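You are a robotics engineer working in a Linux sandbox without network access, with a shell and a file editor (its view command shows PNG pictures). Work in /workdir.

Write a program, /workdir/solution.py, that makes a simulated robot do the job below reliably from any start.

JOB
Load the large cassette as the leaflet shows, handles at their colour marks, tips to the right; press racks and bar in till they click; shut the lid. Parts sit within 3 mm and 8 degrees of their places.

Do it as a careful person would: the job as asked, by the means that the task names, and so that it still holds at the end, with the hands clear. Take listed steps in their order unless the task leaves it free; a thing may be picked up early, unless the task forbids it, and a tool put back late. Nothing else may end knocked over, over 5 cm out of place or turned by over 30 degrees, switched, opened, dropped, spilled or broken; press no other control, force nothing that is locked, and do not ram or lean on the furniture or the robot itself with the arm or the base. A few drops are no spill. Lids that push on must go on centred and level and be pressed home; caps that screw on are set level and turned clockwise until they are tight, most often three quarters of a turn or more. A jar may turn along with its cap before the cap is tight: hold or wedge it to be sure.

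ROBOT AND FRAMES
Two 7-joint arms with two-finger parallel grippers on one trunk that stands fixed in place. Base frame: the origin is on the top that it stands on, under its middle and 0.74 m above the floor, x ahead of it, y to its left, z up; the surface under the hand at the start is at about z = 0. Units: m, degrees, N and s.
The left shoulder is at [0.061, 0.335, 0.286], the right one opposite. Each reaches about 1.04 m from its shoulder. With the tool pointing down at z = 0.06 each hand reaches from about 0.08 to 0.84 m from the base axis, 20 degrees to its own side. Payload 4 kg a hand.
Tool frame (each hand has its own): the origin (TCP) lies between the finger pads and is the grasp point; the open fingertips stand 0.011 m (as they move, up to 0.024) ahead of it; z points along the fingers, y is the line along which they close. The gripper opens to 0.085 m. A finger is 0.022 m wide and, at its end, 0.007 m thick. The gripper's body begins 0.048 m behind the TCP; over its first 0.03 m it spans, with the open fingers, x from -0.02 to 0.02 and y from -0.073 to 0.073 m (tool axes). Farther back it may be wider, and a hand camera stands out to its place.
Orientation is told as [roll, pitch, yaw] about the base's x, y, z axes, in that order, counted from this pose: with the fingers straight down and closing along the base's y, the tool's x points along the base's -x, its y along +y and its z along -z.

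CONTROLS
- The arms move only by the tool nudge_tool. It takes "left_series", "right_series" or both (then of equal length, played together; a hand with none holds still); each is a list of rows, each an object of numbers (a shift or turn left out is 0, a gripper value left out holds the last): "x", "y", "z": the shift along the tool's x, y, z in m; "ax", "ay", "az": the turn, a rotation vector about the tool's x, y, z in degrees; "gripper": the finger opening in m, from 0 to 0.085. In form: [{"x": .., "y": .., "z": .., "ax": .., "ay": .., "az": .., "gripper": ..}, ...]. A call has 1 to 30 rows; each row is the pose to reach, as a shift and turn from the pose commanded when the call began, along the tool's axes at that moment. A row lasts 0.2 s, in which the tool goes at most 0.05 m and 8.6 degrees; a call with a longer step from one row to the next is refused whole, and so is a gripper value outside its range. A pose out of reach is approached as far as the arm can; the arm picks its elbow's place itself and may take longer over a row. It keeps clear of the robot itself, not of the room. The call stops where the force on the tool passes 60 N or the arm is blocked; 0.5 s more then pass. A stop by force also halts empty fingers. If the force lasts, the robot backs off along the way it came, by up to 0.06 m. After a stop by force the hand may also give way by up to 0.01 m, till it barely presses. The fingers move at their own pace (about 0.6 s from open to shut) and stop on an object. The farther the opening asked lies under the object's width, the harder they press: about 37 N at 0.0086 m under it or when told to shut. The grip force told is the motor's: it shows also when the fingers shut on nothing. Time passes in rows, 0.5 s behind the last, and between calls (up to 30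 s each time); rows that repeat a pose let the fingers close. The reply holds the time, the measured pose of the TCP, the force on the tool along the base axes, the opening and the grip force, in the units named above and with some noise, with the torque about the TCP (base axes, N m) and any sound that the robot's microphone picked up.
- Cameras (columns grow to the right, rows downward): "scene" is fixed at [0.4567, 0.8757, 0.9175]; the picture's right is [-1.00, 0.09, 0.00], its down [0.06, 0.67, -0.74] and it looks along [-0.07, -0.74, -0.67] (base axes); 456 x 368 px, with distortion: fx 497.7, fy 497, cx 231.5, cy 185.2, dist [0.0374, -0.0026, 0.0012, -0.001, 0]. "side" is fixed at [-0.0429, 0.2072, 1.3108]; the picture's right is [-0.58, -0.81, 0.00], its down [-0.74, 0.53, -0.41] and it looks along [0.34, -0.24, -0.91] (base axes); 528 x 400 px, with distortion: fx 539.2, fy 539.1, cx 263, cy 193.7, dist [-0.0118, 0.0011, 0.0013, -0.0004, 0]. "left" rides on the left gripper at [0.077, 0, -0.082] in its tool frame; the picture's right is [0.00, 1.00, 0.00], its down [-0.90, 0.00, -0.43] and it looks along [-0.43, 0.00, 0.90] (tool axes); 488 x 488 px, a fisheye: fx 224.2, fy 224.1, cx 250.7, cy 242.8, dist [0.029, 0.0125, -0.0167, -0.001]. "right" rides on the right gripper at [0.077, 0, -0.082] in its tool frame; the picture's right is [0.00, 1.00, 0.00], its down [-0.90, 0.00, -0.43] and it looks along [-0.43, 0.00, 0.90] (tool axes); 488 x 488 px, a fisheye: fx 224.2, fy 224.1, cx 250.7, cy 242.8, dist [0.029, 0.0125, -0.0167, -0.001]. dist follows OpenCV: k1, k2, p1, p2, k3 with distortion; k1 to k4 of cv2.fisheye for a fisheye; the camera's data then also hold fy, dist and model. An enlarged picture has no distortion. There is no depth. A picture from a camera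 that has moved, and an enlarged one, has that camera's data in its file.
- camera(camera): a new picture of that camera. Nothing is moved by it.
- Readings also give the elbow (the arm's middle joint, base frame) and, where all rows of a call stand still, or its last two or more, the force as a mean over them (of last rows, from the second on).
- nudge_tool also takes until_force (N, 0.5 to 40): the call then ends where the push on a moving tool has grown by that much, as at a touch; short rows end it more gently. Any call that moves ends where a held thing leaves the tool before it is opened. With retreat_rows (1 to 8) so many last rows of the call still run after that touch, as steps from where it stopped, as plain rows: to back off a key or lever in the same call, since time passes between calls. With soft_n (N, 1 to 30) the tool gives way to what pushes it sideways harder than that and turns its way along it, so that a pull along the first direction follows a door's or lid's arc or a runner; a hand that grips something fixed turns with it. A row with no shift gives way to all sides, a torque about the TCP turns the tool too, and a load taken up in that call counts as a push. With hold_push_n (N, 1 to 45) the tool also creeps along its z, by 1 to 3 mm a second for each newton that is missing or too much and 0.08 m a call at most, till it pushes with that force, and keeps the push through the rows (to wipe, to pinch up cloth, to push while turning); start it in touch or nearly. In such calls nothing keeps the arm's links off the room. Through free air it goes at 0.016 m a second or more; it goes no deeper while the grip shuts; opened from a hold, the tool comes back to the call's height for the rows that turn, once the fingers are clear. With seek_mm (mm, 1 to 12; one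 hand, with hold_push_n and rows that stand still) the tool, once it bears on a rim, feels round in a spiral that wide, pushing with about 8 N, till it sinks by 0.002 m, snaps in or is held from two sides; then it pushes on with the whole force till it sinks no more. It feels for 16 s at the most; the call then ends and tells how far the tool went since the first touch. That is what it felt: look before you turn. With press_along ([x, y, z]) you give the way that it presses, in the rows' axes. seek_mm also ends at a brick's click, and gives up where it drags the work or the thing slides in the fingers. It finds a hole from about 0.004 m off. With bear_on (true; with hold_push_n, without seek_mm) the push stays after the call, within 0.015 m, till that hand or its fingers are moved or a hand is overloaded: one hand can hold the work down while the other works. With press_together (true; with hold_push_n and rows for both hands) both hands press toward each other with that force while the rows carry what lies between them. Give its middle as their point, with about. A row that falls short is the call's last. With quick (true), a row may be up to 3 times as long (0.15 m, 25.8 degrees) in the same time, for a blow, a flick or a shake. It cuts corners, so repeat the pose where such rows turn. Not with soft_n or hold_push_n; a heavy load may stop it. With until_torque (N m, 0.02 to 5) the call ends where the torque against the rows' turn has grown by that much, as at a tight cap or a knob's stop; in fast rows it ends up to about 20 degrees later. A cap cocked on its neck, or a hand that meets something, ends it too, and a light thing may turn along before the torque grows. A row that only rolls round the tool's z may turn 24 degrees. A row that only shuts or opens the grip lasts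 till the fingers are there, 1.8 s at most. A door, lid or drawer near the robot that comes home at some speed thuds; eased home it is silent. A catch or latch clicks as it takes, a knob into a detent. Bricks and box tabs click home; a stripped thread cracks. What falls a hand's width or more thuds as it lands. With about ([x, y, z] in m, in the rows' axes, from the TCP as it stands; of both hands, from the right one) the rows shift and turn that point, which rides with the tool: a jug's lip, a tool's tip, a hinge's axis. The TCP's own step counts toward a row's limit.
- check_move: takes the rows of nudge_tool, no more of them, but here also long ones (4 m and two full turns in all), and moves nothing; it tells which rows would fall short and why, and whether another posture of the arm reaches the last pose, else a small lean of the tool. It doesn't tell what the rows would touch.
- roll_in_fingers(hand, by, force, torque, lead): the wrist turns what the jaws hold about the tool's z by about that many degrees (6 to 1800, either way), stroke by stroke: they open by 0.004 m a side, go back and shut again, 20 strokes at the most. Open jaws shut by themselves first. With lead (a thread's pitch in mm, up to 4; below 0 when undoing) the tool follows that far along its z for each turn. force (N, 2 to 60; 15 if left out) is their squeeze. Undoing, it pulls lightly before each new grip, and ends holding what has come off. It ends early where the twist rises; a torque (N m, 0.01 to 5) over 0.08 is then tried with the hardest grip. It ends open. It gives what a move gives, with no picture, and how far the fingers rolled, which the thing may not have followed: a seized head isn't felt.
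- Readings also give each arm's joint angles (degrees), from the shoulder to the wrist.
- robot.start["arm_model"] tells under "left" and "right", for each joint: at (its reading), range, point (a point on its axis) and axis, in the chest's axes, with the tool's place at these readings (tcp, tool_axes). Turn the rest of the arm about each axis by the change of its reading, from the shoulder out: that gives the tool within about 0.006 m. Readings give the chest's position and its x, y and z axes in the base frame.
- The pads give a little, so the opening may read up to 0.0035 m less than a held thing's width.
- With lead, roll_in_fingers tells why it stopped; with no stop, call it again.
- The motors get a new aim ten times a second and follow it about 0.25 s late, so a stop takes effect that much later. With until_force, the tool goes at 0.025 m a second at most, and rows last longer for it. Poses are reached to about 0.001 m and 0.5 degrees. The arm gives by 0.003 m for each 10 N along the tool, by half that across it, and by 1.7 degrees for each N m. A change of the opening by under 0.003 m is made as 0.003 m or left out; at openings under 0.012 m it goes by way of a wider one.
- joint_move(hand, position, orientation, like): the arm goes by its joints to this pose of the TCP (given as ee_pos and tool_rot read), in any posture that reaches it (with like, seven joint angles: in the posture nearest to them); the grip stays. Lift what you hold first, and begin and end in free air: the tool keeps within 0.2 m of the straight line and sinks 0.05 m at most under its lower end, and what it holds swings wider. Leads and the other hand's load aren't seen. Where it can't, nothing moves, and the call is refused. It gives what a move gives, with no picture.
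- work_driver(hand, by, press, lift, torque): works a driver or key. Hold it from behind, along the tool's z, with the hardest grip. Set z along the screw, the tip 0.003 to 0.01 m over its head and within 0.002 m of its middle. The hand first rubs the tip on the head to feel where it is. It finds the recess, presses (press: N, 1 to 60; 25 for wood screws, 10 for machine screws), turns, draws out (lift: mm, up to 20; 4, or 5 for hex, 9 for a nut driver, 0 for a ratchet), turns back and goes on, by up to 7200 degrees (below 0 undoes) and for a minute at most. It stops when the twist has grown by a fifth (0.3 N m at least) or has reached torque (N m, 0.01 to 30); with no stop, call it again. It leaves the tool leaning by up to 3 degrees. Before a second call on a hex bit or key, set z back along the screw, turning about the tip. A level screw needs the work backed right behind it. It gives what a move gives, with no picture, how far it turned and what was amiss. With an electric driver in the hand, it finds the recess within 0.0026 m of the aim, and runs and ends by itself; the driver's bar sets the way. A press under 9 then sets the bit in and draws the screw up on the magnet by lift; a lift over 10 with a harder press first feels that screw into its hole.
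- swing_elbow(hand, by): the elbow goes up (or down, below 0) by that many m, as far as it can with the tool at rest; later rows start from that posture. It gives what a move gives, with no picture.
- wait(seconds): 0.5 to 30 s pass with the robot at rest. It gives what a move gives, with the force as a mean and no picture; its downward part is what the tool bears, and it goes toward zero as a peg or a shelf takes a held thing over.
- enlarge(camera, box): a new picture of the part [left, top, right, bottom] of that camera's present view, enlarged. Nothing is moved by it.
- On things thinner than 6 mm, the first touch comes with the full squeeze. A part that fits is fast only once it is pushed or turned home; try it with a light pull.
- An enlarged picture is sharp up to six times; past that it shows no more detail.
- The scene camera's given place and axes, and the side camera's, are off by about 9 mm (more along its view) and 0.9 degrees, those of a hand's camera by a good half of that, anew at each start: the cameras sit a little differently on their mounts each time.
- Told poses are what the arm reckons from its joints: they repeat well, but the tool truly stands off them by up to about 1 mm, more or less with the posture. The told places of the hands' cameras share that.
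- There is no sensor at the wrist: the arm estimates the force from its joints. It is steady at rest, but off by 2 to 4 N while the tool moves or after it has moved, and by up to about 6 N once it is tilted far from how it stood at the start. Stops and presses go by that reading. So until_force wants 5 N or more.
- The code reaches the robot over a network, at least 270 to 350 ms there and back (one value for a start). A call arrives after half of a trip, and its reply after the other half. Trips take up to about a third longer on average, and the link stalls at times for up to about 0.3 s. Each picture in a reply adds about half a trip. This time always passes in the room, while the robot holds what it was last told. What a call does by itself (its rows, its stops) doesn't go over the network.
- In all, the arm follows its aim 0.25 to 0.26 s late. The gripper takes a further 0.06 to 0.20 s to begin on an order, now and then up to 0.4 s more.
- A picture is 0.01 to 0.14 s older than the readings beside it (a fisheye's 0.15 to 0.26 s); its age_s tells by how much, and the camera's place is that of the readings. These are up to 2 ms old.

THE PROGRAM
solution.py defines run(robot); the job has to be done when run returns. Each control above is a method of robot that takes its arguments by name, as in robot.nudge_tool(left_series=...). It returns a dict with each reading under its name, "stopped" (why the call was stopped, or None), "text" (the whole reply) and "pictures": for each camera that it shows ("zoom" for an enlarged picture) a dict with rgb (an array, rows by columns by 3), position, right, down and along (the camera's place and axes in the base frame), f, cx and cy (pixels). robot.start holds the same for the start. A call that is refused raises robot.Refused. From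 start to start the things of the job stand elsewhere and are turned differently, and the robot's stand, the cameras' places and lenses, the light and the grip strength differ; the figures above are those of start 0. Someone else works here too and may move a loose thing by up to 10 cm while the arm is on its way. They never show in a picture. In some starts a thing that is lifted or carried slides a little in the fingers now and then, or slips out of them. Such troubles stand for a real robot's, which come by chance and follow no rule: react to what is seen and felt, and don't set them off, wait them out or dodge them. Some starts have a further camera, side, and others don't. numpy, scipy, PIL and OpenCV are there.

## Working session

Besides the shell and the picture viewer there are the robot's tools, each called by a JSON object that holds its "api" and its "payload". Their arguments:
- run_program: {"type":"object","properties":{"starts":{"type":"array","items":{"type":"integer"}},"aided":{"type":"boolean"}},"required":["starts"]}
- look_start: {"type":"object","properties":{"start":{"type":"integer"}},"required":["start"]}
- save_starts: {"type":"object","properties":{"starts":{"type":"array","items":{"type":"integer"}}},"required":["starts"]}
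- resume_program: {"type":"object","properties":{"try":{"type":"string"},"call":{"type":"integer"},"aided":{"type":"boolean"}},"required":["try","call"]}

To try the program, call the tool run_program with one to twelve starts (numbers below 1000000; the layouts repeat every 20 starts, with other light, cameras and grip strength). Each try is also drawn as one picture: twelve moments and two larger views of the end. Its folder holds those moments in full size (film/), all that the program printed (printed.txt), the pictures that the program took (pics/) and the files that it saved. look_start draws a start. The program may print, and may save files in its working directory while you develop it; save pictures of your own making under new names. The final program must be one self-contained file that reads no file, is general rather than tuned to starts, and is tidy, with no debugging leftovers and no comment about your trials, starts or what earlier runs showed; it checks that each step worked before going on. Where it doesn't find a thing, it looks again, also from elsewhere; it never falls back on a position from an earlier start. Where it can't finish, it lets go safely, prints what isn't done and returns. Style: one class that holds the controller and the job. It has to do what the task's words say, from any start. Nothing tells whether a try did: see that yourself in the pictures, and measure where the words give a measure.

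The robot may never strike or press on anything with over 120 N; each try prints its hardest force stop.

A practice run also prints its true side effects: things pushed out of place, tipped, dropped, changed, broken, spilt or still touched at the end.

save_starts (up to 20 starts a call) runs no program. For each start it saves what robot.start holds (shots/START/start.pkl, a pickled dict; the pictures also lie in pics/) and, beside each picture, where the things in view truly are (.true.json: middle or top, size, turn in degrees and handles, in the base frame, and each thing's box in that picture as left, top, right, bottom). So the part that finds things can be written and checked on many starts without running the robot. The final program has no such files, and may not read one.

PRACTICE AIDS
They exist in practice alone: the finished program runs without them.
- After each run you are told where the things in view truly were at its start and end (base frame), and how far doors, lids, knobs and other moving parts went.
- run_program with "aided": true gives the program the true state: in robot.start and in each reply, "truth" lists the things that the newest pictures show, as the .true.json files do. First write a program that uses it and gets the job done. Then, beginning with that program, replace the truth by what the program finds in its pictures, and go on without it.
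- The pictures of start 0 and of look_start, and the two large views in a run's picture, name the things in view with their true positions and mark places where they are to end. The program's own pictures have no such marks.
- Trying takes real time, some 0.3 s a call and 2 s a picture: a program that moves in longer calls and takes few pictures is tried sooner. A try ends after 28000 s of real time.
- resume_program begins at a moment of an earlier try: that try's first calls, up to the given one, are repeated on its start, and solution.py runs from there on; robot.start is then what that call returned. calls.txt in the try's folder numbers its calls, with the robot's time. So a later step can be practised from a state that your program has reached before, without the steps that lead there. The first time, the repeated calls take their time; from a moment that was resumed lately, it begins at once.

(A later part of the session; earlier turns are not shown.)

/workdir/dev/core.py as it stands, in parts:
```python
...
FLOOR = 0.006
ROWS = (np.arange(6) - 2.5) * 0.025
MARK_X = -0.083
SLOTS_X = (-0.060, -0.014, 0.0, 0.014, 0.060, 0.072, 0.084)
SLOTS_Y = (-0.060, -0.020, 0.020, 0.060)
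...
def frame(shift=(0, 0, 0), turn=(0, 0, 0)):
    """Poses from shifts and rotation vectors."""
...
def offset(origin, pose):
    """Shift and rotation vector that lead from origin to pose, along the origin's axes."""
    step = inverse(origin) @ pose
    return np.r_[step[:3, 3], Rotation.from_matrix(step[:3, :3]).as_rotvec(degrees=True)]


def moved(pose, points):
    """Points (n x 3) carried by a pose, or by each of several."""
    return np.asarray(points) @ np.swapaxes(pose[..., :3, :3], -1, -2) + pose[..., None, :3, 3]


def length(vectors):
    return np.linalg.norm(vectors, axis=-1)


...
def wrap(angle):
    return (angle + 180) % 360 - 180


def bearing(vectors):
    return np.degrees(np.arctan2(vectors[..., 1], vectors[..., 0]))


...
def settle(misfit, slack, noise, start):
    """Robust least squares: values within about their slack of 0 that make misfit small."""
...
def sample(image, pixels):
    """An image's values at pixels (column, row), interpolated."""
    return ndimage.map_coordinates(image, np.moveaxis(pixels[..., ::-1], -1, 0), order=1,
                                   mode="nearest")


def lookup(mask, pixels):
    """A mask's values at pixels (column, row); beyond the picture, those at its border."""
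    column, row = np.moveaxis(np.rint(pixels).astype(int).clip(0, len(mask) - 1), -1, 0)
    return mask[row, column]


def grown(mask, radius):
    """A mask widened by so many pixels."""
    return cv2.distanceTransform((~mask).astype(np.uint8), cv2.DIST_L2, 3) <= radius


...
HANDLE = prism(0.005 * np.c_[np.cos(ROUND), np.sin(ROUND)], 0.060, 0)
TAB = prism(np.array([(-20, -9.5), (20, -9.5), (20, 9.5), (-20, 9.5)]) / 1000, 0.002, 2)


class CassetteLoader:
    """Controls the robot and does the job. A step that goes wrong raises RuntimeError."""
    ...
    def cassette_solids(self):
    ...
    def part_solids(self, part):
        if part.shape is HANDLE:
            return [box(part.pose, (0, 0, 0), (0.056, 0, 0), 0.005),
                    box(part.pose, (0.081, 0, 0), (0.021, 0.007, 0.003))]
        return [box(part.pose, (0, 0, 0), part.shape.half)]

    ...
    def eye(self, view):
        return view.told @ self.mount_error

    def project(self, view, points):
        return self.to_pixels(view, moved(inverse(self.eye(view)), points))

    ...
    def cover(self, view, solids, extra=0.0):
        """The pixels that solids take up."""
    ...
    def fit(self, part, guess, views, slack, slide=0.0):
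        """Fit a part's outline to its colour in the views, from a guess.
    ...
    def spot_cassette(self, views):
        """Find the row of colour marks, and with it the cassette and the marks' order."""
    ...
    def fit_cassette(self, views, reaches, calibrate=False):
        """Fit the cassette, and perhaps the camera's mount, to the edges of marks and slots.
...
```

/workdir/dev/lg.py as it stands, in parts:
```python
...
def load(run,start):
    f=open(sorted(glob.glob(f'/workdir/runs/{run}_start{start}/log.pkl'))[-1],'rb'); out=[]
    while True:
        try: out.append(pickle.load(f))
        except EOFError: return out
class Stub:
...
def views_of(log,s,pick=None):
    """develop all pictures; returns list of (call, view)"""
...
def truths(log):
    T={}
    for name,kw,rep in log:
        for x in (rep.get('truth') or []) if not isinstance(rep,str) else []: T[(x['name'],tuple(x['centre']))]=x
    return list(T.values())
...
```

```bash
cd /workdir; cat src/c_see.py
```

```text
    # ------------------------------------------------------------------ pictures

    @staticmethod
    def told_eye(picture):
        eye = frame(picture["position"])
        axes = np.array([picture[axis] for axis in ("right", "down", "along")]).T
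        eye[:3, :3] = Rotation.from_matrix(axes).as_matrix()
        return eye

    def fisheye_radius(self, angle):
        """Distance from a fisheye picture's centre, in focal lengths, of a ray (in radians)."""
        angle = np.minimum(angle, 1.3)
        return angle * np.polyval(np.r_[self.lens["dist"][::-1], 1], angle ** 2)

    def to_pixels(self, view, rays):
        aside = length(rays[..., :2])
        if view.fisheye:
            scale = self.fisheye_radius(np.arctan2(aside, rays[..., 2])) / np.maximum(aside, 1e-9)
        else:
            scale = 1 / np.maximum(rays[..., 2], 0.2 * aside + 1e-9)
        return view.centre + view.focal * rays[..., :2] * scale[..., None]

    def eye(self, view):
        return view.told @ self.mount_error

    def project(self, view, points):
        return self.to_pixels(view, moved(inverse(self.eye(view)), points))

    def unproject(self, view, pixels, height):
        """Where the rays through pixels meet a level plane."""
        rays = (pixels - view.centre) / view.focal
        if view.fisheye:
            angles = np.linspace(0, 1.25, 200)
            rays = unit(rays) * np.tan(np.interp(length(rays), self.fisheye_radius(angles),
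                                                 angles))[:, None]
        eye = self.eye(view)
        rays = np.c_[rays, np.ones(len(rays))] @ eye[:3, :3].T
        return eye[:3, 3] + rays * ((height - eye[2, 3]) / np.minimum(rays[:, 2], -0.05))[:, None]

    def pixel_size(self, view, point):
        """The length that one pixel spans at a point."""
        ray = moved(inverse(self.eye(view)), [point])[0]
        return max(length(ray) if view.fisheye else ray[2], 0.02) / view.focal

    def look(self, points=None):
        """A picture from the hand camera: its whole view, or enlarged to hold the points."""
        if points is None:
            picture = self.robot.camera(camera="right")["pictures"]["right"]
        else:
            lens = SimpleNamespace(told=self.tool @ self.mount, fisheye=True, focal=self.lens["f"],
                                   centre=np.array([self.lens["cx"], self.lens["cy"]]))
            pixels = self.project(lens, points)
            pixels = lens.centre + (pixels - lens.centre).clip(-200, (200, 130))
            half = np.clip(np.ptp(pixels, axis=0).max() / 2 + 14, 45, 165)
            middle = ((pixels.min(0) + pixels.max(0)) / 2).clip(half + 20, 467 - half)
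            frame_box = np.r_[middle - half, middle + half].round().astype(int).tolist()
            picture = self.robot.enlarge(camera="right", box=frame_box)["pictures"]["zoom"]
        return self.develop(picture)

    def develop(self, picture):
        """A picture at twice its size, with its colours named and what blocks it marked."""
        rgb = picture["rgb"].astype(np.float32) / 255
        if self.balance is None:
            hue, saturation, value = cv2.split(cv2.cvtColor(rgb, cv2.COLOR_RGB2HSV))
            table = (abs(hue - 140) < 60) & (abs(saturation - 0.2) < 0.14) & (value > 0.35)
            self.balance = (TABLE_RGB / np.median(rgb[table], axis=0)).astype(np.float32)
        rgb = cv2.resize(cv2.GaussianBlur(rgb, (0, 0), 0.5) * self.balance, (976, 976),
                         interpolation=cv2.INTER_CUBIC).clip(0)
        zoom = 976 / len(picture["rgb"])
        view = SimpleNamespace(rgb=rgb, told=self.told_eye(picture), focal=zoom * picture["f"],
                               centre=zoom * (np.array([picture["cx"], picture["cy"]]) + 0.5) - 0.5,
                               fisheye=picture.get("model") == "fisheye")
        blind = np.ones(rgb.shape[:2], np.uint8)
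        blind[3:-3, 3:-3] = 0
        if view.fisheye:
            blind[length(np.indices(blind.shape).T - view.centre[::-1]).T > 1.05 * view.focal] = 1
        balls = self.hand_balls(self.reading["right_grip_width"])
        rays = moved(inverse(self.mount @ self.mount_error), balls[:, :3])
        ring = np.c_[np.cos(ROUND), np.sin(ROUND)]
        for ray, radius in zip(rays, 1.1 * balls[:, 3] + 0.0012):
            if ray[2] > 0.5 * radius:
                across = unit(np.cross(ray, X))
                rim = ray + radius * ring @ np.array([across, unit(np.cross(ray, across))])
                cv2.fillConvexPoly(blind, self.to_pixels(view, rim).astype(np.int32), 1)
        view.blind = blind > 0
        hue, saturation, value = cv2.split(cv2.cvtColor(rgb, cv2.COLOR_RGB2HSV))
        value = value / np.percentile(value[~view.blind][::7], 75)
        view.masks = {name: (abs(wrap(hue - middle)) < 14) & (saturation > least) & (value > 0.15)
                      for name, (middle, least) in HUES.items()}
        view.masks["black"] = (value < 0.4) & (saturation < 0.3)
        view.table = (abs(hue - 150) < 14) & (abs(saturation - 0.17) < 0.06) & (value > 0.45)
        return view

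    def cover(self, view, solids, extra=0.0):
        """The pixels that solids take up."""
        mask = np.zeros(view.blind.shape, np.uint8)
        for solid in solids:
            ends = corners(solid, extra)
            edges = np.linspace(ends[:, None], ends, 5).reshape(-1, 3)
            cv2.fillConvexPoly(mask, cv2.convexHull(self.project(view, edges).astype(np.int32)), 1)
        return mask > 0

    def blocked(self, view):
        """The pixels where the hand or the lid hides the table."""
        if self.cassette is None:
            return view.blind
        return view.blind | self.cover(view, [self.lid_solid()])

    def go_see(self, points, distance, away_from=()):
        """Bring the camera to where it sees all the points well from about that distance."""
        middle = points.mean(0)
        shifts = np.linspace(-0.6, 0.6, 7) * distance
        spots = grid(shifts, shifts, np.array([1, 1.2, 1.5, 1.9]) * distance, [0], [0],
                     np.arange(0, 360, 30))
        spots[:, :3] += middle
        poses = self.poses_at(spots)
        poses[:, :3, 3] -= poses[:, :3, :3] @ self.mount[:3, 3]
        eyes = spots[:, None, :3]
        rays = unit((points - eyes) @ poses[:, :3, :3])
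        hidden = ((rays @ self.mount[:3, 2] < 0.66) | (-rays[..., 0] > 0.53 * rays[..., 2]))
        if self.cassette is not None:
            lid = self.lid_solid()
            near, far = moved(inverse(lid.pose), eyes), moved(inverse(lid.pose), points)
            crossing = far + (near - far) * (far[:, 2] / (far[:, 2] - near[..., 2]))[..., None]
            hidden |= (near[..., 2] * far[:, 2] < 0) & (abs(crossing) < lid.half + 0.008).all(-1)
        costs = (20 * hidden.mean(1) + 3 * length(spots[:, :3] - middle) / distance
                 + 4 * length(spots[:, :2] - middle[:2]) / distance
                 + 2 * length(poses[:, :3, 3] - self.tool[:3, 3]) + self.postures(poses)[2]
                 + abs(self.twist(poses) - self.twist(self.tool)) / 200)
        for view in away_from:
            costs += 10 * (length(spots[:, :3] - view.told[:3, 3]) < 0.3 * distance)
        costs += 50 * (self.room_distance(poses[:, :3, 3]) < 0.03)
        best = costs.argsort()[:400]
        costs = costs[best] + self.strain(poses[best], self.hand_balls(WIDE_OPEN),
                                          self.solids(), 0.015)[:, 1:].sum(1)
        self.travel(poses[best[costs.argmin()]])

    # ------------------------------------------------------------------ finding the parts

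    def silhouette(self, view, shape, pose):
        mask = np.zeros(view.blind.shape, np.uint8)
        pixels = np.rint(16 * self.project(view, moved(pose, shape.vertices))).astype(np.int32)
        for face in shape.faces:
            cv2.fillPoly(mask, [pixels[face]], 1, shift=4)
        return mask

    def overlap(self, view, mask, blocked, shape, pose):
        """How well a shape covers the coloured pixels about it (0 to 1), and how much is in view."""
        outline = self.silhouette(view, shape, pose)
        left, top, width, height = cv2.boundingRect(outline)
        reach = int(min(0.006 / self.pixel_size(view, pose[:3, 3]), 60)) + 1
        window = np.s_[max(top - reach, 0):top + height + reach,
                       max(left - reach, 0):left + width + reach]
        inside, clear = outline[window] > 0, ~blocked[window]
        coloured = mask[window] & grown(inside, reach) & clear
        spine = moved(pose, np.outer(np.linspace(-1, 1, 21), shape.half * X))
        return ((inside & coloured).sum() / max(((inside & clear) | coloured).sum(), 1),
                1 - lookup(blocked, self.project(view, spine)).mean())

    def fit(self, part, guess, views, slack, slide=0.0):
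        """Fit a part's outline to its colour in the views, from a guess.

        The guess may be off along the part by the length slide, and else by about slack (three
        shifts and three turns). Returns the pose, its overlap and the share in view of the last.
        """
        shape = part.shape
        layers = []
        for view in views:
            blocked = view.blind if part is self.held or shape is TAB else self.blocked(view)
            blocked = blocked | self.cover(view, self.lookalikes(part), 0.001)
            layers.append((view, view.masks[part.colour] & ~blocked, blocked))
        slid = guess @ frame(np.outer(np.arange(-slide, slide + 1e-4, 0.004), X))
        guess = max(slid, key=lambda pose: self.overlap(*layers[-1], shape, pose)[0])
        fields = []
        for view, mask, blocked in layers:
            outside, inside = (cv2.distanceTransform(side.astype(np.uint8), cv2.DIST_L2, 5)
                               for side in (~mask, mask | blocked))
            field = np.where(mask, 0.5 - inside, outside - 0.5).clip(-300, 300)
            fields.append(cv2.GaussianBlur(field, (0, 0), 1) * self.pixel_size(view, guess[:3, 3]))
        step, pose = np.zeros(6), guess
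        for noise in (0.004, 0.0015, 0.0006, 0.0003):
            rims = []
            for view, _, blocked in layers:
                pixels = self.project(view, moved(pose, shape.rims))
                core = cv2.erode(self.silhouette(view, shape, pose), np.ones((3, 3))) > 0
                rims.append(shape.rims[~lookup(core | grown(blocked, 4), pixels)])

            def misfit(change):
                trial = guess @ frame(change[:3], change[3:])
                return np.concatenate([sample(field, self.project(view, moved(trial, rim)))
                                       for view, field, rim in zip(views, fields, rims)])

            step = settle(misfit, slack, noise, step)
            pose = guess @ frame(step[:3], step[3:])
        return (pose,) + self.overlap(*layers[-1], shape, pose)

    def lookalikes(self, part):
        """Other things of a part's colour: its mark in the cassette, or the other rack."""
        if part.shape is HANDLE and self.cassette is not None:
            row = ROWS[self.marks.index(part.colour)]
            return [box(self.cassette, (MARK_X, row, FLOOR), (0.013, 0.008, 0.0005))]
        return [solid for other in self.racks if part.shape is RACK and other is not part
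                and other.pose is not None for solid in self.part_solids(other)]

    def blobs(self, view, mask, height, least, most):
        """Patches of a mask whose area lies between least and most, as points on a level plane."""
        count, labels, stats, middles = cv2.connectedComponentsWithStats(mask.astype(np.uint8))
        for label, middle in enumerate(self.unproject(view, middles[1:], height), 1):
            area = stats[label, cv2.CC_STAT_AREA] * self.pixel_size(view, middle) ** 2
            if least < area < most and length(middle[:2] - view.told[:2, 3]) < view.told[2, 3]:
                yield self.unproject(view, np.argwhere(labels == label)[:, ::-1], height)

    def sightings(self, part, view):
        """Poses and overlaps of the things in a view that look like a part."""
        mask = view.masks[part.colour] & ~self.blocked(view)
        mask &= ~self.cover(view, self.lookalikes(part), 0.002)
        for points in self.blobs(view, mask, 0.012, 3e-4, 5e-3):
            spread, axes = np.linalg.eigh(np.cov(points[:, :2].T))
            width, extent = np.sqrt(12 * spread.clip(0))
            if extent > max(3 * width, 0.045) and extent < 0.24:
                guess = frame(points.mean(0), bearing(axes[:, 1]) * Z)
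                slide = 0.004 * round(abs(part.shape.half[0] - extent / 2) / 0.004 + 1)
                yield max((self.fit(part, guess @ frame(turn=roll * X), [view],
                                    self.slack(part, 0.012, 5), slide)
                           for roll in ((0, 90, -90, 180) if part.shape is RACK else (0,))),
                          key=lambda sighting: sighting[1])

    @staticmethod
    def slack(part, shift, turn):
        """How far a part that lies loose may be from a guess."""
        return (shift, shift, shift, 0.01 if part.shape is HANDLE else turn / 4, turn, turn)

    def spot(self, part, views):
        """Take the best sighting of a part in any of the views as its pose; False if none."""
        found = [(overlap * min(1, 0.3 + share), pose) for view in views
                 for pose, overlap, share in self.sightings(part, view)
                 if -0.02 < pose[2, 3] < 0.07]
        score, pose = max(found, key=lambda entry: entry[0], default=(0, None))
        if score > 0.5:
            if part.pose is not None and part.shape is HANDLE and pose[:3, 0] @ part.pose[:3, 0] < 0:
                pose = pose @ frame(turn=180 * Z)
            part.pose = pose
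        return score > 0.5

    # ------------------------------------------------------------------ finding the cassette

    def spot_cassette(self, views):
        """Find the row of colour marks, and with it the cassette and the marks' order."""
        marks = grid(MARK_X + np.array([-0.008, 0, 0.008]), ROWS, (-0.004, 0.004))
        marks = np.c_[marks[:, 0], marks[:, 1] + marks[:, 2], np.full(36, FLOOR)]
        gaps = grid([MARK_X], np.arange(-4, 5) * 0.025, [FLOOR])
        floor = grid(np.linspace(-0.05, 0.08, 6), ROWS, [FLOOR])
        best = 0
        for view in views:
            spots = []
            for colour in HANDLE_COLOURS[1:]:
                for points in self.blobs(view, view.masks[colour] & ~view.blind, FLOOR, 1e-4, 3e-3):
                    points = points[::len(points) // 400 + 1]
                    crowd = np.exp(-(length(points[:, None] - points) / 0.012) ** 2).sum(1)
                    spots.append(points[crowd.argmax()])
            poses = [frame(first * (1, 1, 0), (bearing(second - first) - 90) * Z)
                     @ frame((-MARK_X, -row, 0))
                     for first, second in itertools.permutations(spots, 2)
                     if 0.04 < length(second - first) < 0.135 for row in ROWS[:4]]
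            if not poses:
                continue
            poses = np.array(poses)
            masks = np.stack([view.masks[colour] & ~view.blind for colour in HANDLE_COLOURS], -1)
            shares = lookup(masks, self.project(view, moved(poses, marks)))
            shares = shares.reshape(-1, 3, 6, 2, 6).mean((1, 3))
            scores = (np.minimum(shares.max(1).sum(1), shares.max(2).sum(1))
                      - 3 * lookup(masks, self.project(view, moved(poses, gaps))).any(-1).mean(1)
                      - 3 * lookup(view.table, self.project(view, moved(poses, floor))).mean(1))
            index = scores.argmax()
            if scores[index] > max(best, 3):
                best, self.cassette = scores[index], poses[index]
                order = max(itertools.permutations(range(6)),
                            key=lambda colours: shares[index, range(6), colours].sum())
                if not any(part.done for part in self.parts):
                    self.marks = tuple(HANDLE_COLOURS[colour] for colour in order)
        return best > 0

    def fit_cassette(self, views, reaches, calibrate=False):
        """Fit the cassette, and perhaps the camera's mount, to the edges of marks and slots.

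        Edges are sought within each reach in turn. Returns the share of them that then fit.
        """
        patches = [(MARK_X, row, FLOOR + 0.00035, 0.013, 0.008) for row in ROWS]
        patches += [(x, y, FLOOR, 0.002, 0.016) for x in SLOTS_X for y in SLOTS_Y]
        edges = np.array([(x + side * half_x, y + share * half_y, z, side, 0, 0) if across else
                          (x + share * half_x, y + side * half_y, z, 0, side, 0)
                          for x, y, z, half_x, half_y in patches for side in (-1, 1)
                          for across in (True, False)
                          for share in ((-0.7, -0.25, 0.25, 0.7) if across or half_x > 0.01 else (0,))])
        clutter = [solid for part in self.parts if part.pose is not None
                   for solid in self.part_solids(part)] + self.cassette_solids()[1:]
        clear = [~grown(view.blind, 6) & ~self.cover(view, clutter, 0.0005) for view in views]
        slack = (0.01, 0.01, 5) + ((0.005, 0.005, 0.005, 0.7, 0.7, 0.7) if calibrate else ())
        cassette, mount_error, step = self.cassette, self.mount_error, np.zeros(len(slack))

        def adopt(change):
            self.cassette = cassette @ frame((change[0], change[1], 0), change[2] * Z)
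            if calibrate:
                self.mount_error = mount_error @ frame(change[3:6], change[6:])

        def misfit(change):
            adopt(change)
            return np.concatenate([((self.project(view, moved(self.cassette, points)) - pixels)
                                    * normals).sum(1) for view, points, pixels, normals in found])

        for reach in reaches:
            found = []
            for view, visible in zip(views, clear):
                pixels = self.project(view, moved(self.cassette, edges[:, :3]))
                chosen = lookup(visible, pixels) & ((reach < 0.003) | (edges[:, 0] < -0.065))
                found.append((view, edges[chosen, :3]) + self.find_edges(view, edges[chosen], reach))
            step = settle(misfit, slack, reach / 6, step)
            errors = misfit(step)
        return (abs(errors) < 0.0005).sum() / max(len(errors), 60)

    def find_edges(self, view, edges, reach):
        """The pixels of the strongest edges near points of the floor, and normals that turn
        pixel differences into lengths."""
        offsets = np.linspace(-reach, reach, 25)
        tracks = self.project(view, moved(self.cassette, edges[:, None, :3]
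                                          + offsets[:, None] * edges[:, None, 3:]))
        colours = np.stack([sample(view.rgb[..., channel], tracks) for channel in range(3)], -1)
        slopes = np.gradient(colours, axis=1)
        strength = np.where(edges[:, :1] < -0.065, length(slopes), slopes.sum(-1))
        strength = ndimage.gaussian_filter1d(strength, 1, axis=1)
        rows, peak = np.arange(len(edges)), strength[:, 1:-1].argmax(1) + 1
        before, top, after = (strength[rows, peak + shift] for shift in (-1, 0, 1))
        fine = ((after - before) / np.maximum(2 * (2 * top - before - after), 1e-6)).clip(-1, 1)
        stride = (tracks[:, -1] - tracks[:, 0]) / 24
        along = self.project(view, moved(self.cassette, edges[:, :3]
                                         + 1e-4 * np.cross(edges[:, 3:], Z))) - tracks[:, 12]
        normals = along[:, ::-1] * (1, -1)
        normals *= (reach / 12 / ((normals * stride).sum(1) + 1e-12))[:, None]
        return tracks[rows, peak] + fine[:, None] * stride, normals
```

```bash
cd /workdir; cat dev/mk.sh dev/rec.py dev/lg.py dev/t_survey.py; cat dev/t1.py
```

```text
#!/bin/bash
# usage: mk.sh [tail]  -> builds dev/core.py and solution.py (with recorder)
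cd /workdir
cat src/[a-y]_*.py > dev/core.py
cat dev/core.py dev/rec.py dev/${1:-t_job}.py > solution.py
python -m py_compile solution.py && wc -l dev/core.py


import pickle as _pk, time as _time, traceback as _tb
_tf = open('trace.txt', 'w')
_print = print
def _tr(*a): _print(*a, file=_tf, flush=True)
class _Rec:
    def __init__(s, robot):
        s._r = robot; s.start = robot.start; s.Refused = robot.Refused; s.n = 0
        s._f = open('log.pkl', 'wb'); _pk.dump(('start', {}, robot.start), s._f); s._f.flush()
    def __getattr__(s, name):
        def call(**kw):
            s.n += 1
            try:
                rep = getattr(s._r, name)(**kw)
            except s.Refused as e:
                _tr('#%d REFUSED %s %s' % (s.n, name, e)); _pk.dump((name, kw, str(e)), s._f); s._f.flush(); raise
            _pk.dump((name, kw, rep), s._f); s._f.flush()
            if 'right_ee_pos' in rep:
                extra = [l for l in rep['text'].split('\n') if not l.startswith(('left_', 'right_', 'chest', 'time_s', 'left joints', 'right joints', 'stops so far'))]
                _tr('#%d %s t=%.0f' % (s.n, name[:5], rep['time_s']), list(rep['right_ee_pos']), list(rep['right_tool_rot']), 'F', list(rep['right_ft_force']), 'g', rep['right_grip_width'], 'q', [round(v) for v in rep['right_joint angles']], ' | '.join(extra))
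            else:
                _tr('#%d %s' % (s.n, name), kw.get('box', ''))
            return rep
        return call
import pickle,glob,sys,time
from core import *
np.set_printoptions(precision=4,suppress=True,linewidth=200)
sys.path.insert(0,'/workdir')
from mont import mont
def load(run,start):
    f=open(sorted(glob.glob(f'/workdir/runs/{run}_start{start}/log.pkl'))[-1],'rb'); out=[]
    while True:
        try: out.append(pickle.load(f))
        except EOFError: return out
class Stub:
    def __init__(s,start): s.start=start
def views_of(log,s,pick=None):
    """develop all pictures; returns list of (call, view)"""
    out=[]
    for n,(name,kw,rep) in enumerate(log):
        if isinstance(rep,str): continue
        if 'right_ee_pos' in rep: s.reading=rep
        if name in('camera','enlarge') and (pick is None or n in pick):
            v=s.develop(list(rep['pictures'].values())[0]); v.truth=rep.get('truth'); v.n=n; v.reading=s.reading; out.append(v)
    return out
def truths(log):
    T={}
    for name,kw,rep in log:
        for x in (rep.get('truth') or []) if not isinstance(rep,str) else []: T[(x['name'],tuple(x['centre']))]=x
    return list(T.values())
def bgr(v): return (v.rgb[:,:,::-1].clip(0,1.4)*180).astype(np.uint8)
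COL=dict(red=(0,0,255),orange=(0,140,255),yellow=(0,255,255),green=(0,200,0),teal=(200,200,0),blue=(255,50,0),purple=(255,0,200),black=(0,0,0))
def labels(v):
    im=np.full(v.rgb.shape,160,np.uint8); im[v.table]=(225,255,225)
    for k,m in v.masks.items(): im[m]=COL[k]
    im[v.blind]=im[v.blind]//2+np.array([60,30,60],np.uint8)
    return im


def run(robot):
    s = CassetteLoader(_Rec(robot))
    s.park_left_arm()
    s.glide(frame((0.40 - s.tool[2, 3]) * Z) @ s.tool, step=0.04)
    s.repose(frame((0.42, -0.2, 0.40), 200 * Z) @ DOWN)
    views = []
    for spot in SURVEY_SPOTS:
        pts = grid((spot[0] - .27, spot[0], spot[0] + .27), (spot[1] - .12, spot[1] + .12), [0])
        s.go_see(pts, 0.48)
        views.append(s.look())
    print(s.spot_cassette(views), s.cassette, s.marks)
    s.room = np.full(ROOM_CELLS, 0.2)
    pts = moved(s.cassette, grid((-.1, .1), (-.09, .09), [0]))
    az = bearing(s.cassette[:3, 3] - SHOULDER)
    for tw in (-110, 0, 110):
        goal = frame(s.cassette[:3, 3] + 0.27 * Z, (az + 180 + tw) * Z) @ DOWN @ frame(-0.03 * X)
        s.travel(goal); s.look(pts)
    for pose in [t['centre'] for t in []]: pass
    s.go_see(pts, 0.2); s.look(pts)
    for p in (s.racks + [s.bar, s.instruments[0]]):
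        if s.spot(p, views):
            pts = moved(p.pose, grid((-.1, 0, .1), (-.1, .1) if p.shape is HANDLE else (-.03, .03), [0]))
            v = []
            for k in range(2):
                s.go_see(pts, 0.22, v); v.append(s.look(pts))
from lg import *
log=load('007',sys.argv[1]); s=CassetteLoader(Stub(log[0][2])); V=views_of(log,s)
print(len(V),s.balance)
sel=[V[int(i)] for i in sys.argv[2:]]
mont([bgr(v) for v in sel]+[labels(v) for v in sel],'/workdir/v/a.png',len(sel),0.42)
```

View /workdir/start0/pics/000_scene.png

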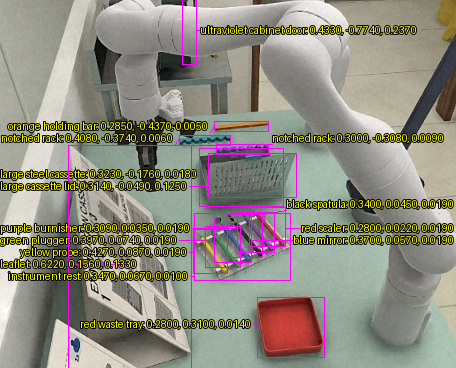

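```bash
cd /workdir; ls runs v | head -80; cat shots/0/pics/*scene*.true.json | head -60; cat mont.py
```

```text
runs:
002_start0
003_start0
004_start0
005_start0
006_start0
007_start0
007_start1
007_start14
007_start15
007_start17
007_start18
007_start19
007_start3
007_start4
007_start6
007_start8
007_start9

v:
a.png
b.png
{"time_s": 0.0, "things": [{"name": "large steel cassette", "centre": [0.323, -0.176, 0.018], "size": [0.204, 0.18, 0.035], "yaw": 4.0, "tilt": 0, "foot_top_z": [0.0, 0.035], "box": [199, 148, 283, 206]}, {"name": "blue mirror", "centre": [0.37, 0.057, 0.019], "size": [0.163, 0.018, 0.01], "yaw": -66.0, "tilt": 12, "foot_top_z": [0.012, 0.026], "box": [214, 217, 251, 262]}, {"name": "yellow probe", "centre": [0.427, 0.087, 0.019], "size": [0.154, 0.012, 0.01], "yaw": -66.0, "tilt": 11, "foot_top_z": [0.013, 0.025], "box": [193, 229, 227, 273]}, {"name": "red scaler", "centre": [0.28, 0.022, 0.019], "size": [0.154, 0.012, 0.01], "yaw": -66.0, "tilt": 11, "foot_top_z": [0.013, 0.025], "box": [249, 207, 285, 246]}, {"name": "green plugger", "centre": [0.397, 0.074, 0.019], "size": [0.154, 0.012, 0.01], "yaw": -66.0, "tilt": 11, "foot_top_z": [0.013, 0.025], "box": [205, 226, 240, 267]}, {"name": "purple burnisher", "centre": [0.309, 0.035, 0.019], "size": [0.154, 0.012, 0.01], "yaw": -66.0, "tilt": 11, "foot_top_z": [0.013, 0.025], "box": [237, 212, 274, 252]}, {"name": "black spatula", "centre": [0.34, 0.045, 0.019], "size": [0.161, 0.01, 0.01], "yaw": -66.0, "tilt": 11, "foot_top_z": [0.013, 0.025], "box": [227, 214, 262, 257]}, {"name": "notched rack", "centre": [0.3, -0.308, 0.009], "size": [0.012, 0.156, 0.018], "yaw": -90.0, "tilt": 0, "foot_top_z": [0.0, 0.018], "box": [216, 144, 268, 154]}, {"name": "notched rack", "centre": [0.408, -0.374, 0.006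], "size": [0.012, 0.156, 0.018], "yaw": -90.0, "tilt": 90, "foot_top_z": [0.0, 0.012], "box": [179, 135, 230, 145]}, {"name": "orange holding bar", "centre": [0.285, -0.437, 0.005], "size": [0.014, 0.172, 0.01], "yaw": -87.0, "tilt": 0, "foot_top_z": [0.0, 0.01], "box": [214, 121, 268, 131]}, {"name": "leaflet", "centre": [0.622, 0.156, 0.133], "size": [0.42, 0.193, 0.265], "yaw": -79.0, "tilt": 0, "foot_top_z": [0.0, 0.265], "box": [68, 145, 191, 371]}, {"name": "large cassette lid", "centre": [0.314, -0.049, 0.125], "handles": [[0.311, -0.012, 0.214]], "moves": "turns", "axis": [-1.0, -0.07, 0.0], "pivot": [0.316, -0.084, 0.037], "now": 112.0, "shut_open": [0.0, 112.0], "box": [208, 153, 296, 197]}, {"name": "instrument rest", "centre": [0.347, 0.067, 0.01], "size": [0.13, 0.196, 0.02], "yaw": -66.0, "tilt": 0, "foot_top_z": [0.0, 0.02], "box": [194, 213, 290, 280]}, {"name": "mouth prop", "centre": [0.35, -0.7, 0.129], "size": [0.034, 0.026, 0.018], "yaw": 110.0, "tilt": 0, "foot_top_z": [0.12, 0.138]}, {"name": "red waste tray", "centre": [0.28, 0.31, 0.014], "size": [0.12, 0.12, 0.028], "yaw": -90.0, "tilt": 0, "foot_top_z": [0.0, 0.028], "box": [257, 297, 324, 357]}, {"name": "ultraviolet cabinet door", "centre": [0.433, -0.774, 0.237], "handles": [[0.396, -0.886, 0.237]], "moves": "turns", "axis": [0.0, 0.0, -1.0], "pivot": [0.43, -0.627, 0.132], "now": 0.0, "shut_open": [0.0, 110.0], "box": [182, -4, 196, 64]}]}import sys,cv2,numpy as np
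def mont(files,out,cols=3,scale=1.0):
    ims=[cv2.imread(f) if isinstance(f,str) else f for f in files]
    ims=[cv2.resize(i,None,fx=scale,fy=scale,interpolation=cv2.INTER_CUBIC if scale>1 else cv2.INTER_AREA) for i in ims if i is not None]
    h=max(i.shape[0] for i in ims);w=max(i.shape[1] for i in ims)
    rows=(len(ims)+cols-1)//cols
    M=np.zeros((rows*h,cols*w,3),np.uint8)
    for k,i in enumerate(ims):
        r,c=divmod(k,cols);M[r*h:r*h+i.shape[0],c*w:c*w+i.shape[1]]=i
    cv2.imwrite(out,M)
if __name__=='__main__':
    mont(sys.argv[4:],sys.argv[1],int(sys.argv[2]),float(sys.argv[3]))
```

```bash
cd /workdir; cat src/[a-y]_*.py > dev/core.py; cd dev; cat > t2.py <<'EOF'
from lg import *
for st in sys.argv[1:]:
    log=load('007',st); s=CassetteLoader(Stub(log[0][2])); V=views_of(log,s)
    T=truths(log); tc=[t for t in T if t['name']=='large steel cassette'][0]
    s.spot_cassette(V[:5])
    t0=time.time()
    q0=s.fit_cassette(V[5:6],(0.008,0.005))
    q=s.fit_cassette(V[5:9],(0.007,0.004,0.002,0.0012),True)
    q2=s.fit_cassette(V[5:9],(0.002,0.0012),True)
    e=offset(np.eye(4),s.mount_error)
    print(st,'q %.2f %.2f %.2f'%(q0,q,q2),'cas err mm',((s.cassette[:2,3]-tc['centre'][:2])*1000).round(1),'yaw',round(wrap(bearing(s.cassette[:3,0])-tc['yaw']),1),'mount',(e[:3]*1000).round(1),e[3:].round(2),'t %.1f'%(time.time()-t0))
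    c=s.cassette.copy()
    out=[]
    for v in V[5:9]:
        s.cassette=c.copy(); qq=s.fit_cassette([v],(0.002,0.0012)); d=offset(c,s.cassette); out.append('%.2f (%.2f %.2f %.2f)'%(qq,d[0]*1000,d[1]*1000,d[5]))
    print('    ',*out)
EOF
python t2.py 0 1 3 4 6 8 9 14 15 17 18 19
```

```text
0 q 0.18 0.71 0.74 cas err mm [ 7.4 -3.6] yaw -2.9 mount [ 4.7 -1.2  1.2] [-0.34 -1.81  2.  ] t 0.1
     0.40 (0.22 0.30 -0.04) 0.57 (0.07 0.01 0.04) 0.99 (-0.03 0.08 -0.06) 0.99 (0.01 -0.10 0.05)
1 q 0.81 1.00 0.99 cas err mm [-0.2 -0.2] yaw -0.3 mount [ 1.9 -3.6 -0.6] [-0.6  -0.08  0.41] t 0.1
     1.00 (0.04 -0.25 0.01) 1.00 (-0.11 0.04 -0.04) 0.99 (0.03 0.17 -0.01) 1.00 (0.03 0.01 0.03)
3 q 0.23 0.57 0.69 cas err mm [0.8 4. ] yaw -2.6 mount [ 1.7  0.8 -0.2] [ 0.17 -0.73  2.42] t 0.2
     0.74 (0.03 -0.09 0.09) 0.41 (0.24 -0.72 0.56) 0.68 (0.04 -0.01 -0.11) 1.00 (-0.00 0.05 -0.01)
4 q 0.18 0.37 0.37 cas err mm [-5.9 -3.5] yaw 3.2 mount [ 0.9  9.3 -4.9] [ 1.09 -0.01 -0.32] t 0.1
     0.39 (0.17 -0.00 -0.08) 0.38 (-0.38 -0.30 -0.12) 0.34 (-0.26 -0.23 0.09) 0.38 (-0.19 -0.61 -0.45)
6 q 0.32 0.78 0.77 cas err mm [-3.9  7.5] yaw 2.7 mount [-0.5 -3.1  6.5] [-0.22  1.18 -2.27] t 0.2
     0.72 (0.00 0.09 0.01) 0.38 (0.04 -0.30 0.02) 0.99 (-0.02 -0.00 -0.08) 0.99 (0.01 -0.04 0.06)
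8 q 0.56 0.94 0.94 cas err mm [-0.6 -0.4] yaw 1.0 mount [-1.5 -1.6 -2.9] [ 0.02  0.23 -0.59] t 0.2
     0.93 (-0.01 0.05 0.01) 0.90 (0.01 -0.04 -0.05) 0.97 (-0.02 -0.03 0.01) 0.98 (0.02 0.01 0.01)
9 q 0.46 0.44 0.43 cas err mm [-5.4  4.9] yaw -3.6 mount [-0.9 -1.3 -2.5] [0.08 0.02 0.13] t 0.1
     0.42 (-0.01 0.05 -0.01) 0.47 (-0.02 0.02 0.10) 0.45 (-0.21 0.03 0.01) 0.43 (-0.05 0.13 0.06)
14 q 0.60 0.54 0.53 cas err mm [-1.9 -4.6] yaw -0.3 mount [ 4.2 -1.9  5. ] [-0.16 -0.58 -0.24] t 0.1
     1.00 (0.02 -0.03 0.03) 0.45 (-0.94 0.02 0.15) 0.50 (0.21 0.10 -0.06) 0.44 (0.15 0.06 0.04)
15 q 0.59 1.00 1.00 cas err mm [-0.8 -0.1] yaw 0.3 mount [ 1.  -0.8  5. ] [-0.32  0.12 -0.12] t 0.1
     1.00 (0.02 0.10 0.00) 1.00 (0.03 -0.19 -0.03) 0.99 (-0.02 0.05 -0.06) 1.00 (-0.04 0.01 0.06)
17 q 0.88 1.00 1.00 cas err mm [0.6 0.9] yaw -0.7 mount [ 2.6  0.8 -0.4] [ 0.44 -0.5   0.81] t 0.1
     1.00 (0.03 0.15 0.03) 1.00 (0.04 -0.19 0.02) 1.00 (-0.10 0.01 -0.04) 1.00 (0.03 0.01 0.00)
18 q 0.83 0.99 0.99 cas err mm [0.6 0.6] yaw -0.6 mount [1.4 2.  2.8] [-0.01  0.1  -0.08] t 0.1
     0.99 (-0.03 0.00 0.02) 0.99 (0.02 0.06 -0.02) 0.99 (0.01 -0.11 -0.06) 0.99 (-0.00 0.03 0.05)
19 q 0.43 0.98 0.99 cas err mm [ 0.9 -0.2] yaw -0.1 mount [-0.6 -4.3 -1.7] [-0.46 -0.17 -0.4 ] t 0.1
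     1.00 (0.02 0.02 0.04) 1.00 (-0.03 -0.03 -0.04) 0.96 (-0.05 0.04 0.01) 0.99 (0.06 -0.01 -0.01)
```

```bash
cd /workdir; python - <<'EOF'
s=open('src/c_see.py').read()
i=s.index('    def fit_cassette(')
s=s[:i]+'''    def fit_cassette(self, views, calibrate=False):
        """Fit the cassette, and perhaps the camera's mount, to the edges of marks and slots.

        Returns the share of the edges in view that then fit.
        """
        clutter = [solid for part in self.parts if part.pose is not None
                   for solid in self.part_solids(part)] + self.cassette_solids()[1:]
        slack = (0.01, 0.01, 5) + ((0.005, 0.005, 0.005, 0.7, 0.7, 0.7) if calibrate else ())
        cassette, mount_error, step = self.cassette, self.mount_error, np.zeros(len(slack))

        def misfit(change):
            self.cassette = cassette @ frame((change[0], change[1], 0), change[2] * Z)
            if calibrate:
                self.mount_error = mount_error @ frame(change[3:6], change[6:])
            return np.concatenate([((self.project(view, moved(self.cassette, points)) - pixels)
                                    * normals).sum(1) for view, points, pixels, normals in found])

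        hidden = [grown(view.blind, 6) | self.cover(view, clutter, 0.0005) for view in views]
        for reach in (0.016, 0.006, 0.002, 0.0012):
            found = []
            for view, mask in zip(views, hidden):
                edges = EDGES[~lookup(mask, self.project(view, moved(self.cassette, EDGES[:, :3])))]
                found.append((view,) + self.find_edges(view, edges, reach))
            step = settle(misfit, slack, reach / 6, step)
            errors = misfit(step)
        return (abs(errors) < 0.0005).sum() / max(len(errors), 60)

    def find_edges(self, view, edges, reach):
        """Seek edges of the cassette's floor: from afar by the marks' colours, else by contrast.

        Returns their points, their pixels, and normals that turn pixel differences into lengths.
        """
        offsets = np.linspace(-reach, reach, 25)
        tracks = self.project(view, moved(self.cassette, edges[:, None, :3]
                                          + offsets[:, None] * edges[:, None, 3:]))
        on_mark = edges[:, :1] < -0.065
        if reach > 0.003:
            rows = abs(edges[:, 1:2] - ROWS).argmin(1)
            inside = np.array([lookup(view.masks[colour], tracks) & (colour != "black")
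                               for colour in self.marks])[rows, range(len(edges))]
            strength = -np.gradient(1.0 * inside, axis=1) * on_mark
        else:
            colours = np.stack([sample(view.rgb[..., channel], tracks) for channel in range(3)], -1)
            slopes = np.gradient(colours, axis=1)
            strength = np.where(on_mark, length(slopes), slopes.sum(-1))
        strength = ndimage.gaussian_filter1d(strength, 1, axis=1)
        rows, peak = np.arange(len(edges)), strength[:, 1:-1].argmax(1) + 1
        before, top, after = (strength[rows, peak + shift] for shift in (-1, 0, 1))
        fine = ((after - before) / np.maximum(2 * (2 * top - before - after), 1e-6)).clip(-1, 1)
        stride = (tracks[:, -1] - tracks[:, 0]) / 24
        along = self.project(view, moved(self.cassette, edges[:, :3]
                                         + 1e-4 * np.cross(edges[:, 3:], Z))) - tracks[:, 12]
        normals = along[:, ::-1] * (1, -1)
        normals *= (reach / 12 / ((normals * stride).sum(1) + 1e-12))[:, None]
        pixels = tracks[rows, peak] + fine[:, None] * stride
        return edges[top > 0, :3], pixels[top > 0], normals[top > 0]
'''
open('src/c_see.py','w').write(s)
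s=open('src/a_head.py').read()
s+='''
PATCHES = ([(MARK_X, row, FLOOR + 0.00035, 0.013, 0.008) for row in ROWS]
           + [(x, y, FLOOR, 0.002, 0.016) for x in SLOTS_X for y in SLOTS_Y])
EDGES = np.array([(x + side * half_x, y + share * half_y, z, side, 0, 0) if across else
                  (x + share * half_x, y + side * half_y, z, 0, side, 0)
                  for x, y, z, half_x, half_y in PATCHES for side in (-1, 1)
                  for across in (True, False)
                  for share in ((-0.7, -0.25, 0.25, 0.7) if across or half_x > 0.01 else (0,))])
'''
s=s.replace("0.002, 2)\nPATCHES","0.002, 2)\nPATCHES")
open('src/a_head.py','w').write(s)
EOF
tail -12 src/a_head.py | head -6; cat src/[a-y]_*.py > dev/core.py; cd dev; cat > t2.py <<'EOF'
from lg import *
for st in sys.argv[1:]:
    log=load('007',st); s=CassetteLoader(Stub(log[0][2])); V=views_of(log,s)
    T=truths(log); tc=[t for t in T if t['name']=='large steel cassette'][0]
    s.spot_cassette(V[:5])
    t0=time.time()
    q0=s.fit_cassette(V[5:6])
    q=s.fit_cassette(V[5:9],True)
    e=offset(np.eye(4),s.mount_error)
    print(st,'q %.2f %.2f'%(q0,q),'cas err mm',((s.cassette[:2,3]-tc['centre'][:2])*1000).round(1),'yaw',round(wrap(bearing(s.cassette[:3,0])-tc['yaw']),1),'mount',(e[:3]*1000).round(1),e[3:].round(2),'t %.1f'%(time.time()-t0), end=' ')
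    c=s.cassette.copy()
    out=[]
    for v in V[5:9]:
        s.cassette=c.copy(); qq=s.fit_cassette([v]); d=offset(c,s.cassette); out.append('%.2f'%(1000*length(d[:2])))
    print('    ',*out)
EOF
python t2.py 0 1 3 4 6 8 9 14 15 17 18 19
```

```text
                      + [(1000 * row + x, z) for row in ROWS for x, z in NOTCH]) / 1000, 0.006, 1)
BAR = prism(np.array([(-86, -7), (86, -7), (86, 7), (-86, 7)]) / 1000, 0.005, 2)
HANDLE = prism(0.005 * np.c_[np.cos(ROUND), np.sin(ROUND)], 0.060, 0)
TAB = prism(np.array([(-20, -9.5), (20, -9.5), (20, 9.5), (-20, 9.5)]) / 1000, 0.002, 2)

PATCHES = ([(MARK_X, row, FLOOR + 0.00035, 0.013, 0.008) for row in ROWS]
0 q 0.91 0.95 cas err mm [0.9 0.2] yaw -0.3 mount [ 0.1 -4.6 -1. ] [ 0.19 -0.56 -0.28] t 0.1      0.08 0.53 0.29 0.02
1 q 1.00 1.00 cas err mm [-0.2 -0.2] yaw -0.3 mount [ 2.  -3.6 -0.6] [-0.59 -0.09  0.36] t 0.1      0.25 0.12 0.18 0.03
3 q 0.99 0.92 cas err mm [0.7 0.6] yaw -0.1 mount [0.5 2.2 0.4] [-0.22  0.53  0.24] t 0.1      1.03 0.11 0.22 0.02
4 q 0.35 0.99 cas err mm [ 1.  -0.7] yaw -0.6 mount [  4.5   1.  -12.3] [0.34 0.16 1.18] t 0.1      0.20 0.25 0.18 0.05
6 q 0.34 0.97 cas err mm [0.3 0.5] yaw -0.3 mount [ 0.1  4.4 10.1] [-0.23 -0.21  0.39] t 0.1      0.04 0.12 0.20 0.06
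8 q 0.79 0.94 cas err mm [-0.6 -0.4] yaw 1.0 mount [-1.5 -1.5 -2.9] [ 0.03  0.22 -0.54] t 0.1      0.05 0.04 0.05 0.03
9 q 0.89 0.99 cas err mm [-0.2  0.3] yaw -0.1 mount [-1.6 -1.5 -2.5] [ 0.05 -0.01  0.53] t 0.1      0.29 0.21 0.10 0.05
14 q 0.39 1.00 cas err mm [-0.2 -0.5] yaw -0.3 mount [-2.1 -0.8  5.3] [-0.26 -0.26 -0.05] t 0.1      0.09 0.11 0.10 0.09
15 q 0.41 1.00 cas err mm [-0.8 -0.1] yaw 0.3 mount [ 1.  -0.8  5. ] [-0.32  0.12 -0.12] t 0.1      0.09 0.21 0.05 0.04
17 q 1.00 1.00 cas err mm [0.6 0.9] yaw -0.7 mount [ 2.7  0.8 -0.4] [ 0.43 -0.5   0.75] t 0.1      0.15 0.20 0.10 0.04
18 q 0.89 0.99 cas err mm [0.6 0.6] yaw -0.6 mount [1.4 2.  2.8] [-0.01  0.11 -0.07] t 0.1      0.03 0.06 0.11 0.03
19 q 0.99 0.98 cas err mm [ 0.9 -0.2] yaw -0.1 mount [-0.8 -4.1 -1.7] [-0.43 -0.16 -0.34] t 0.1      0.03 0.04 0.08 0.06
```

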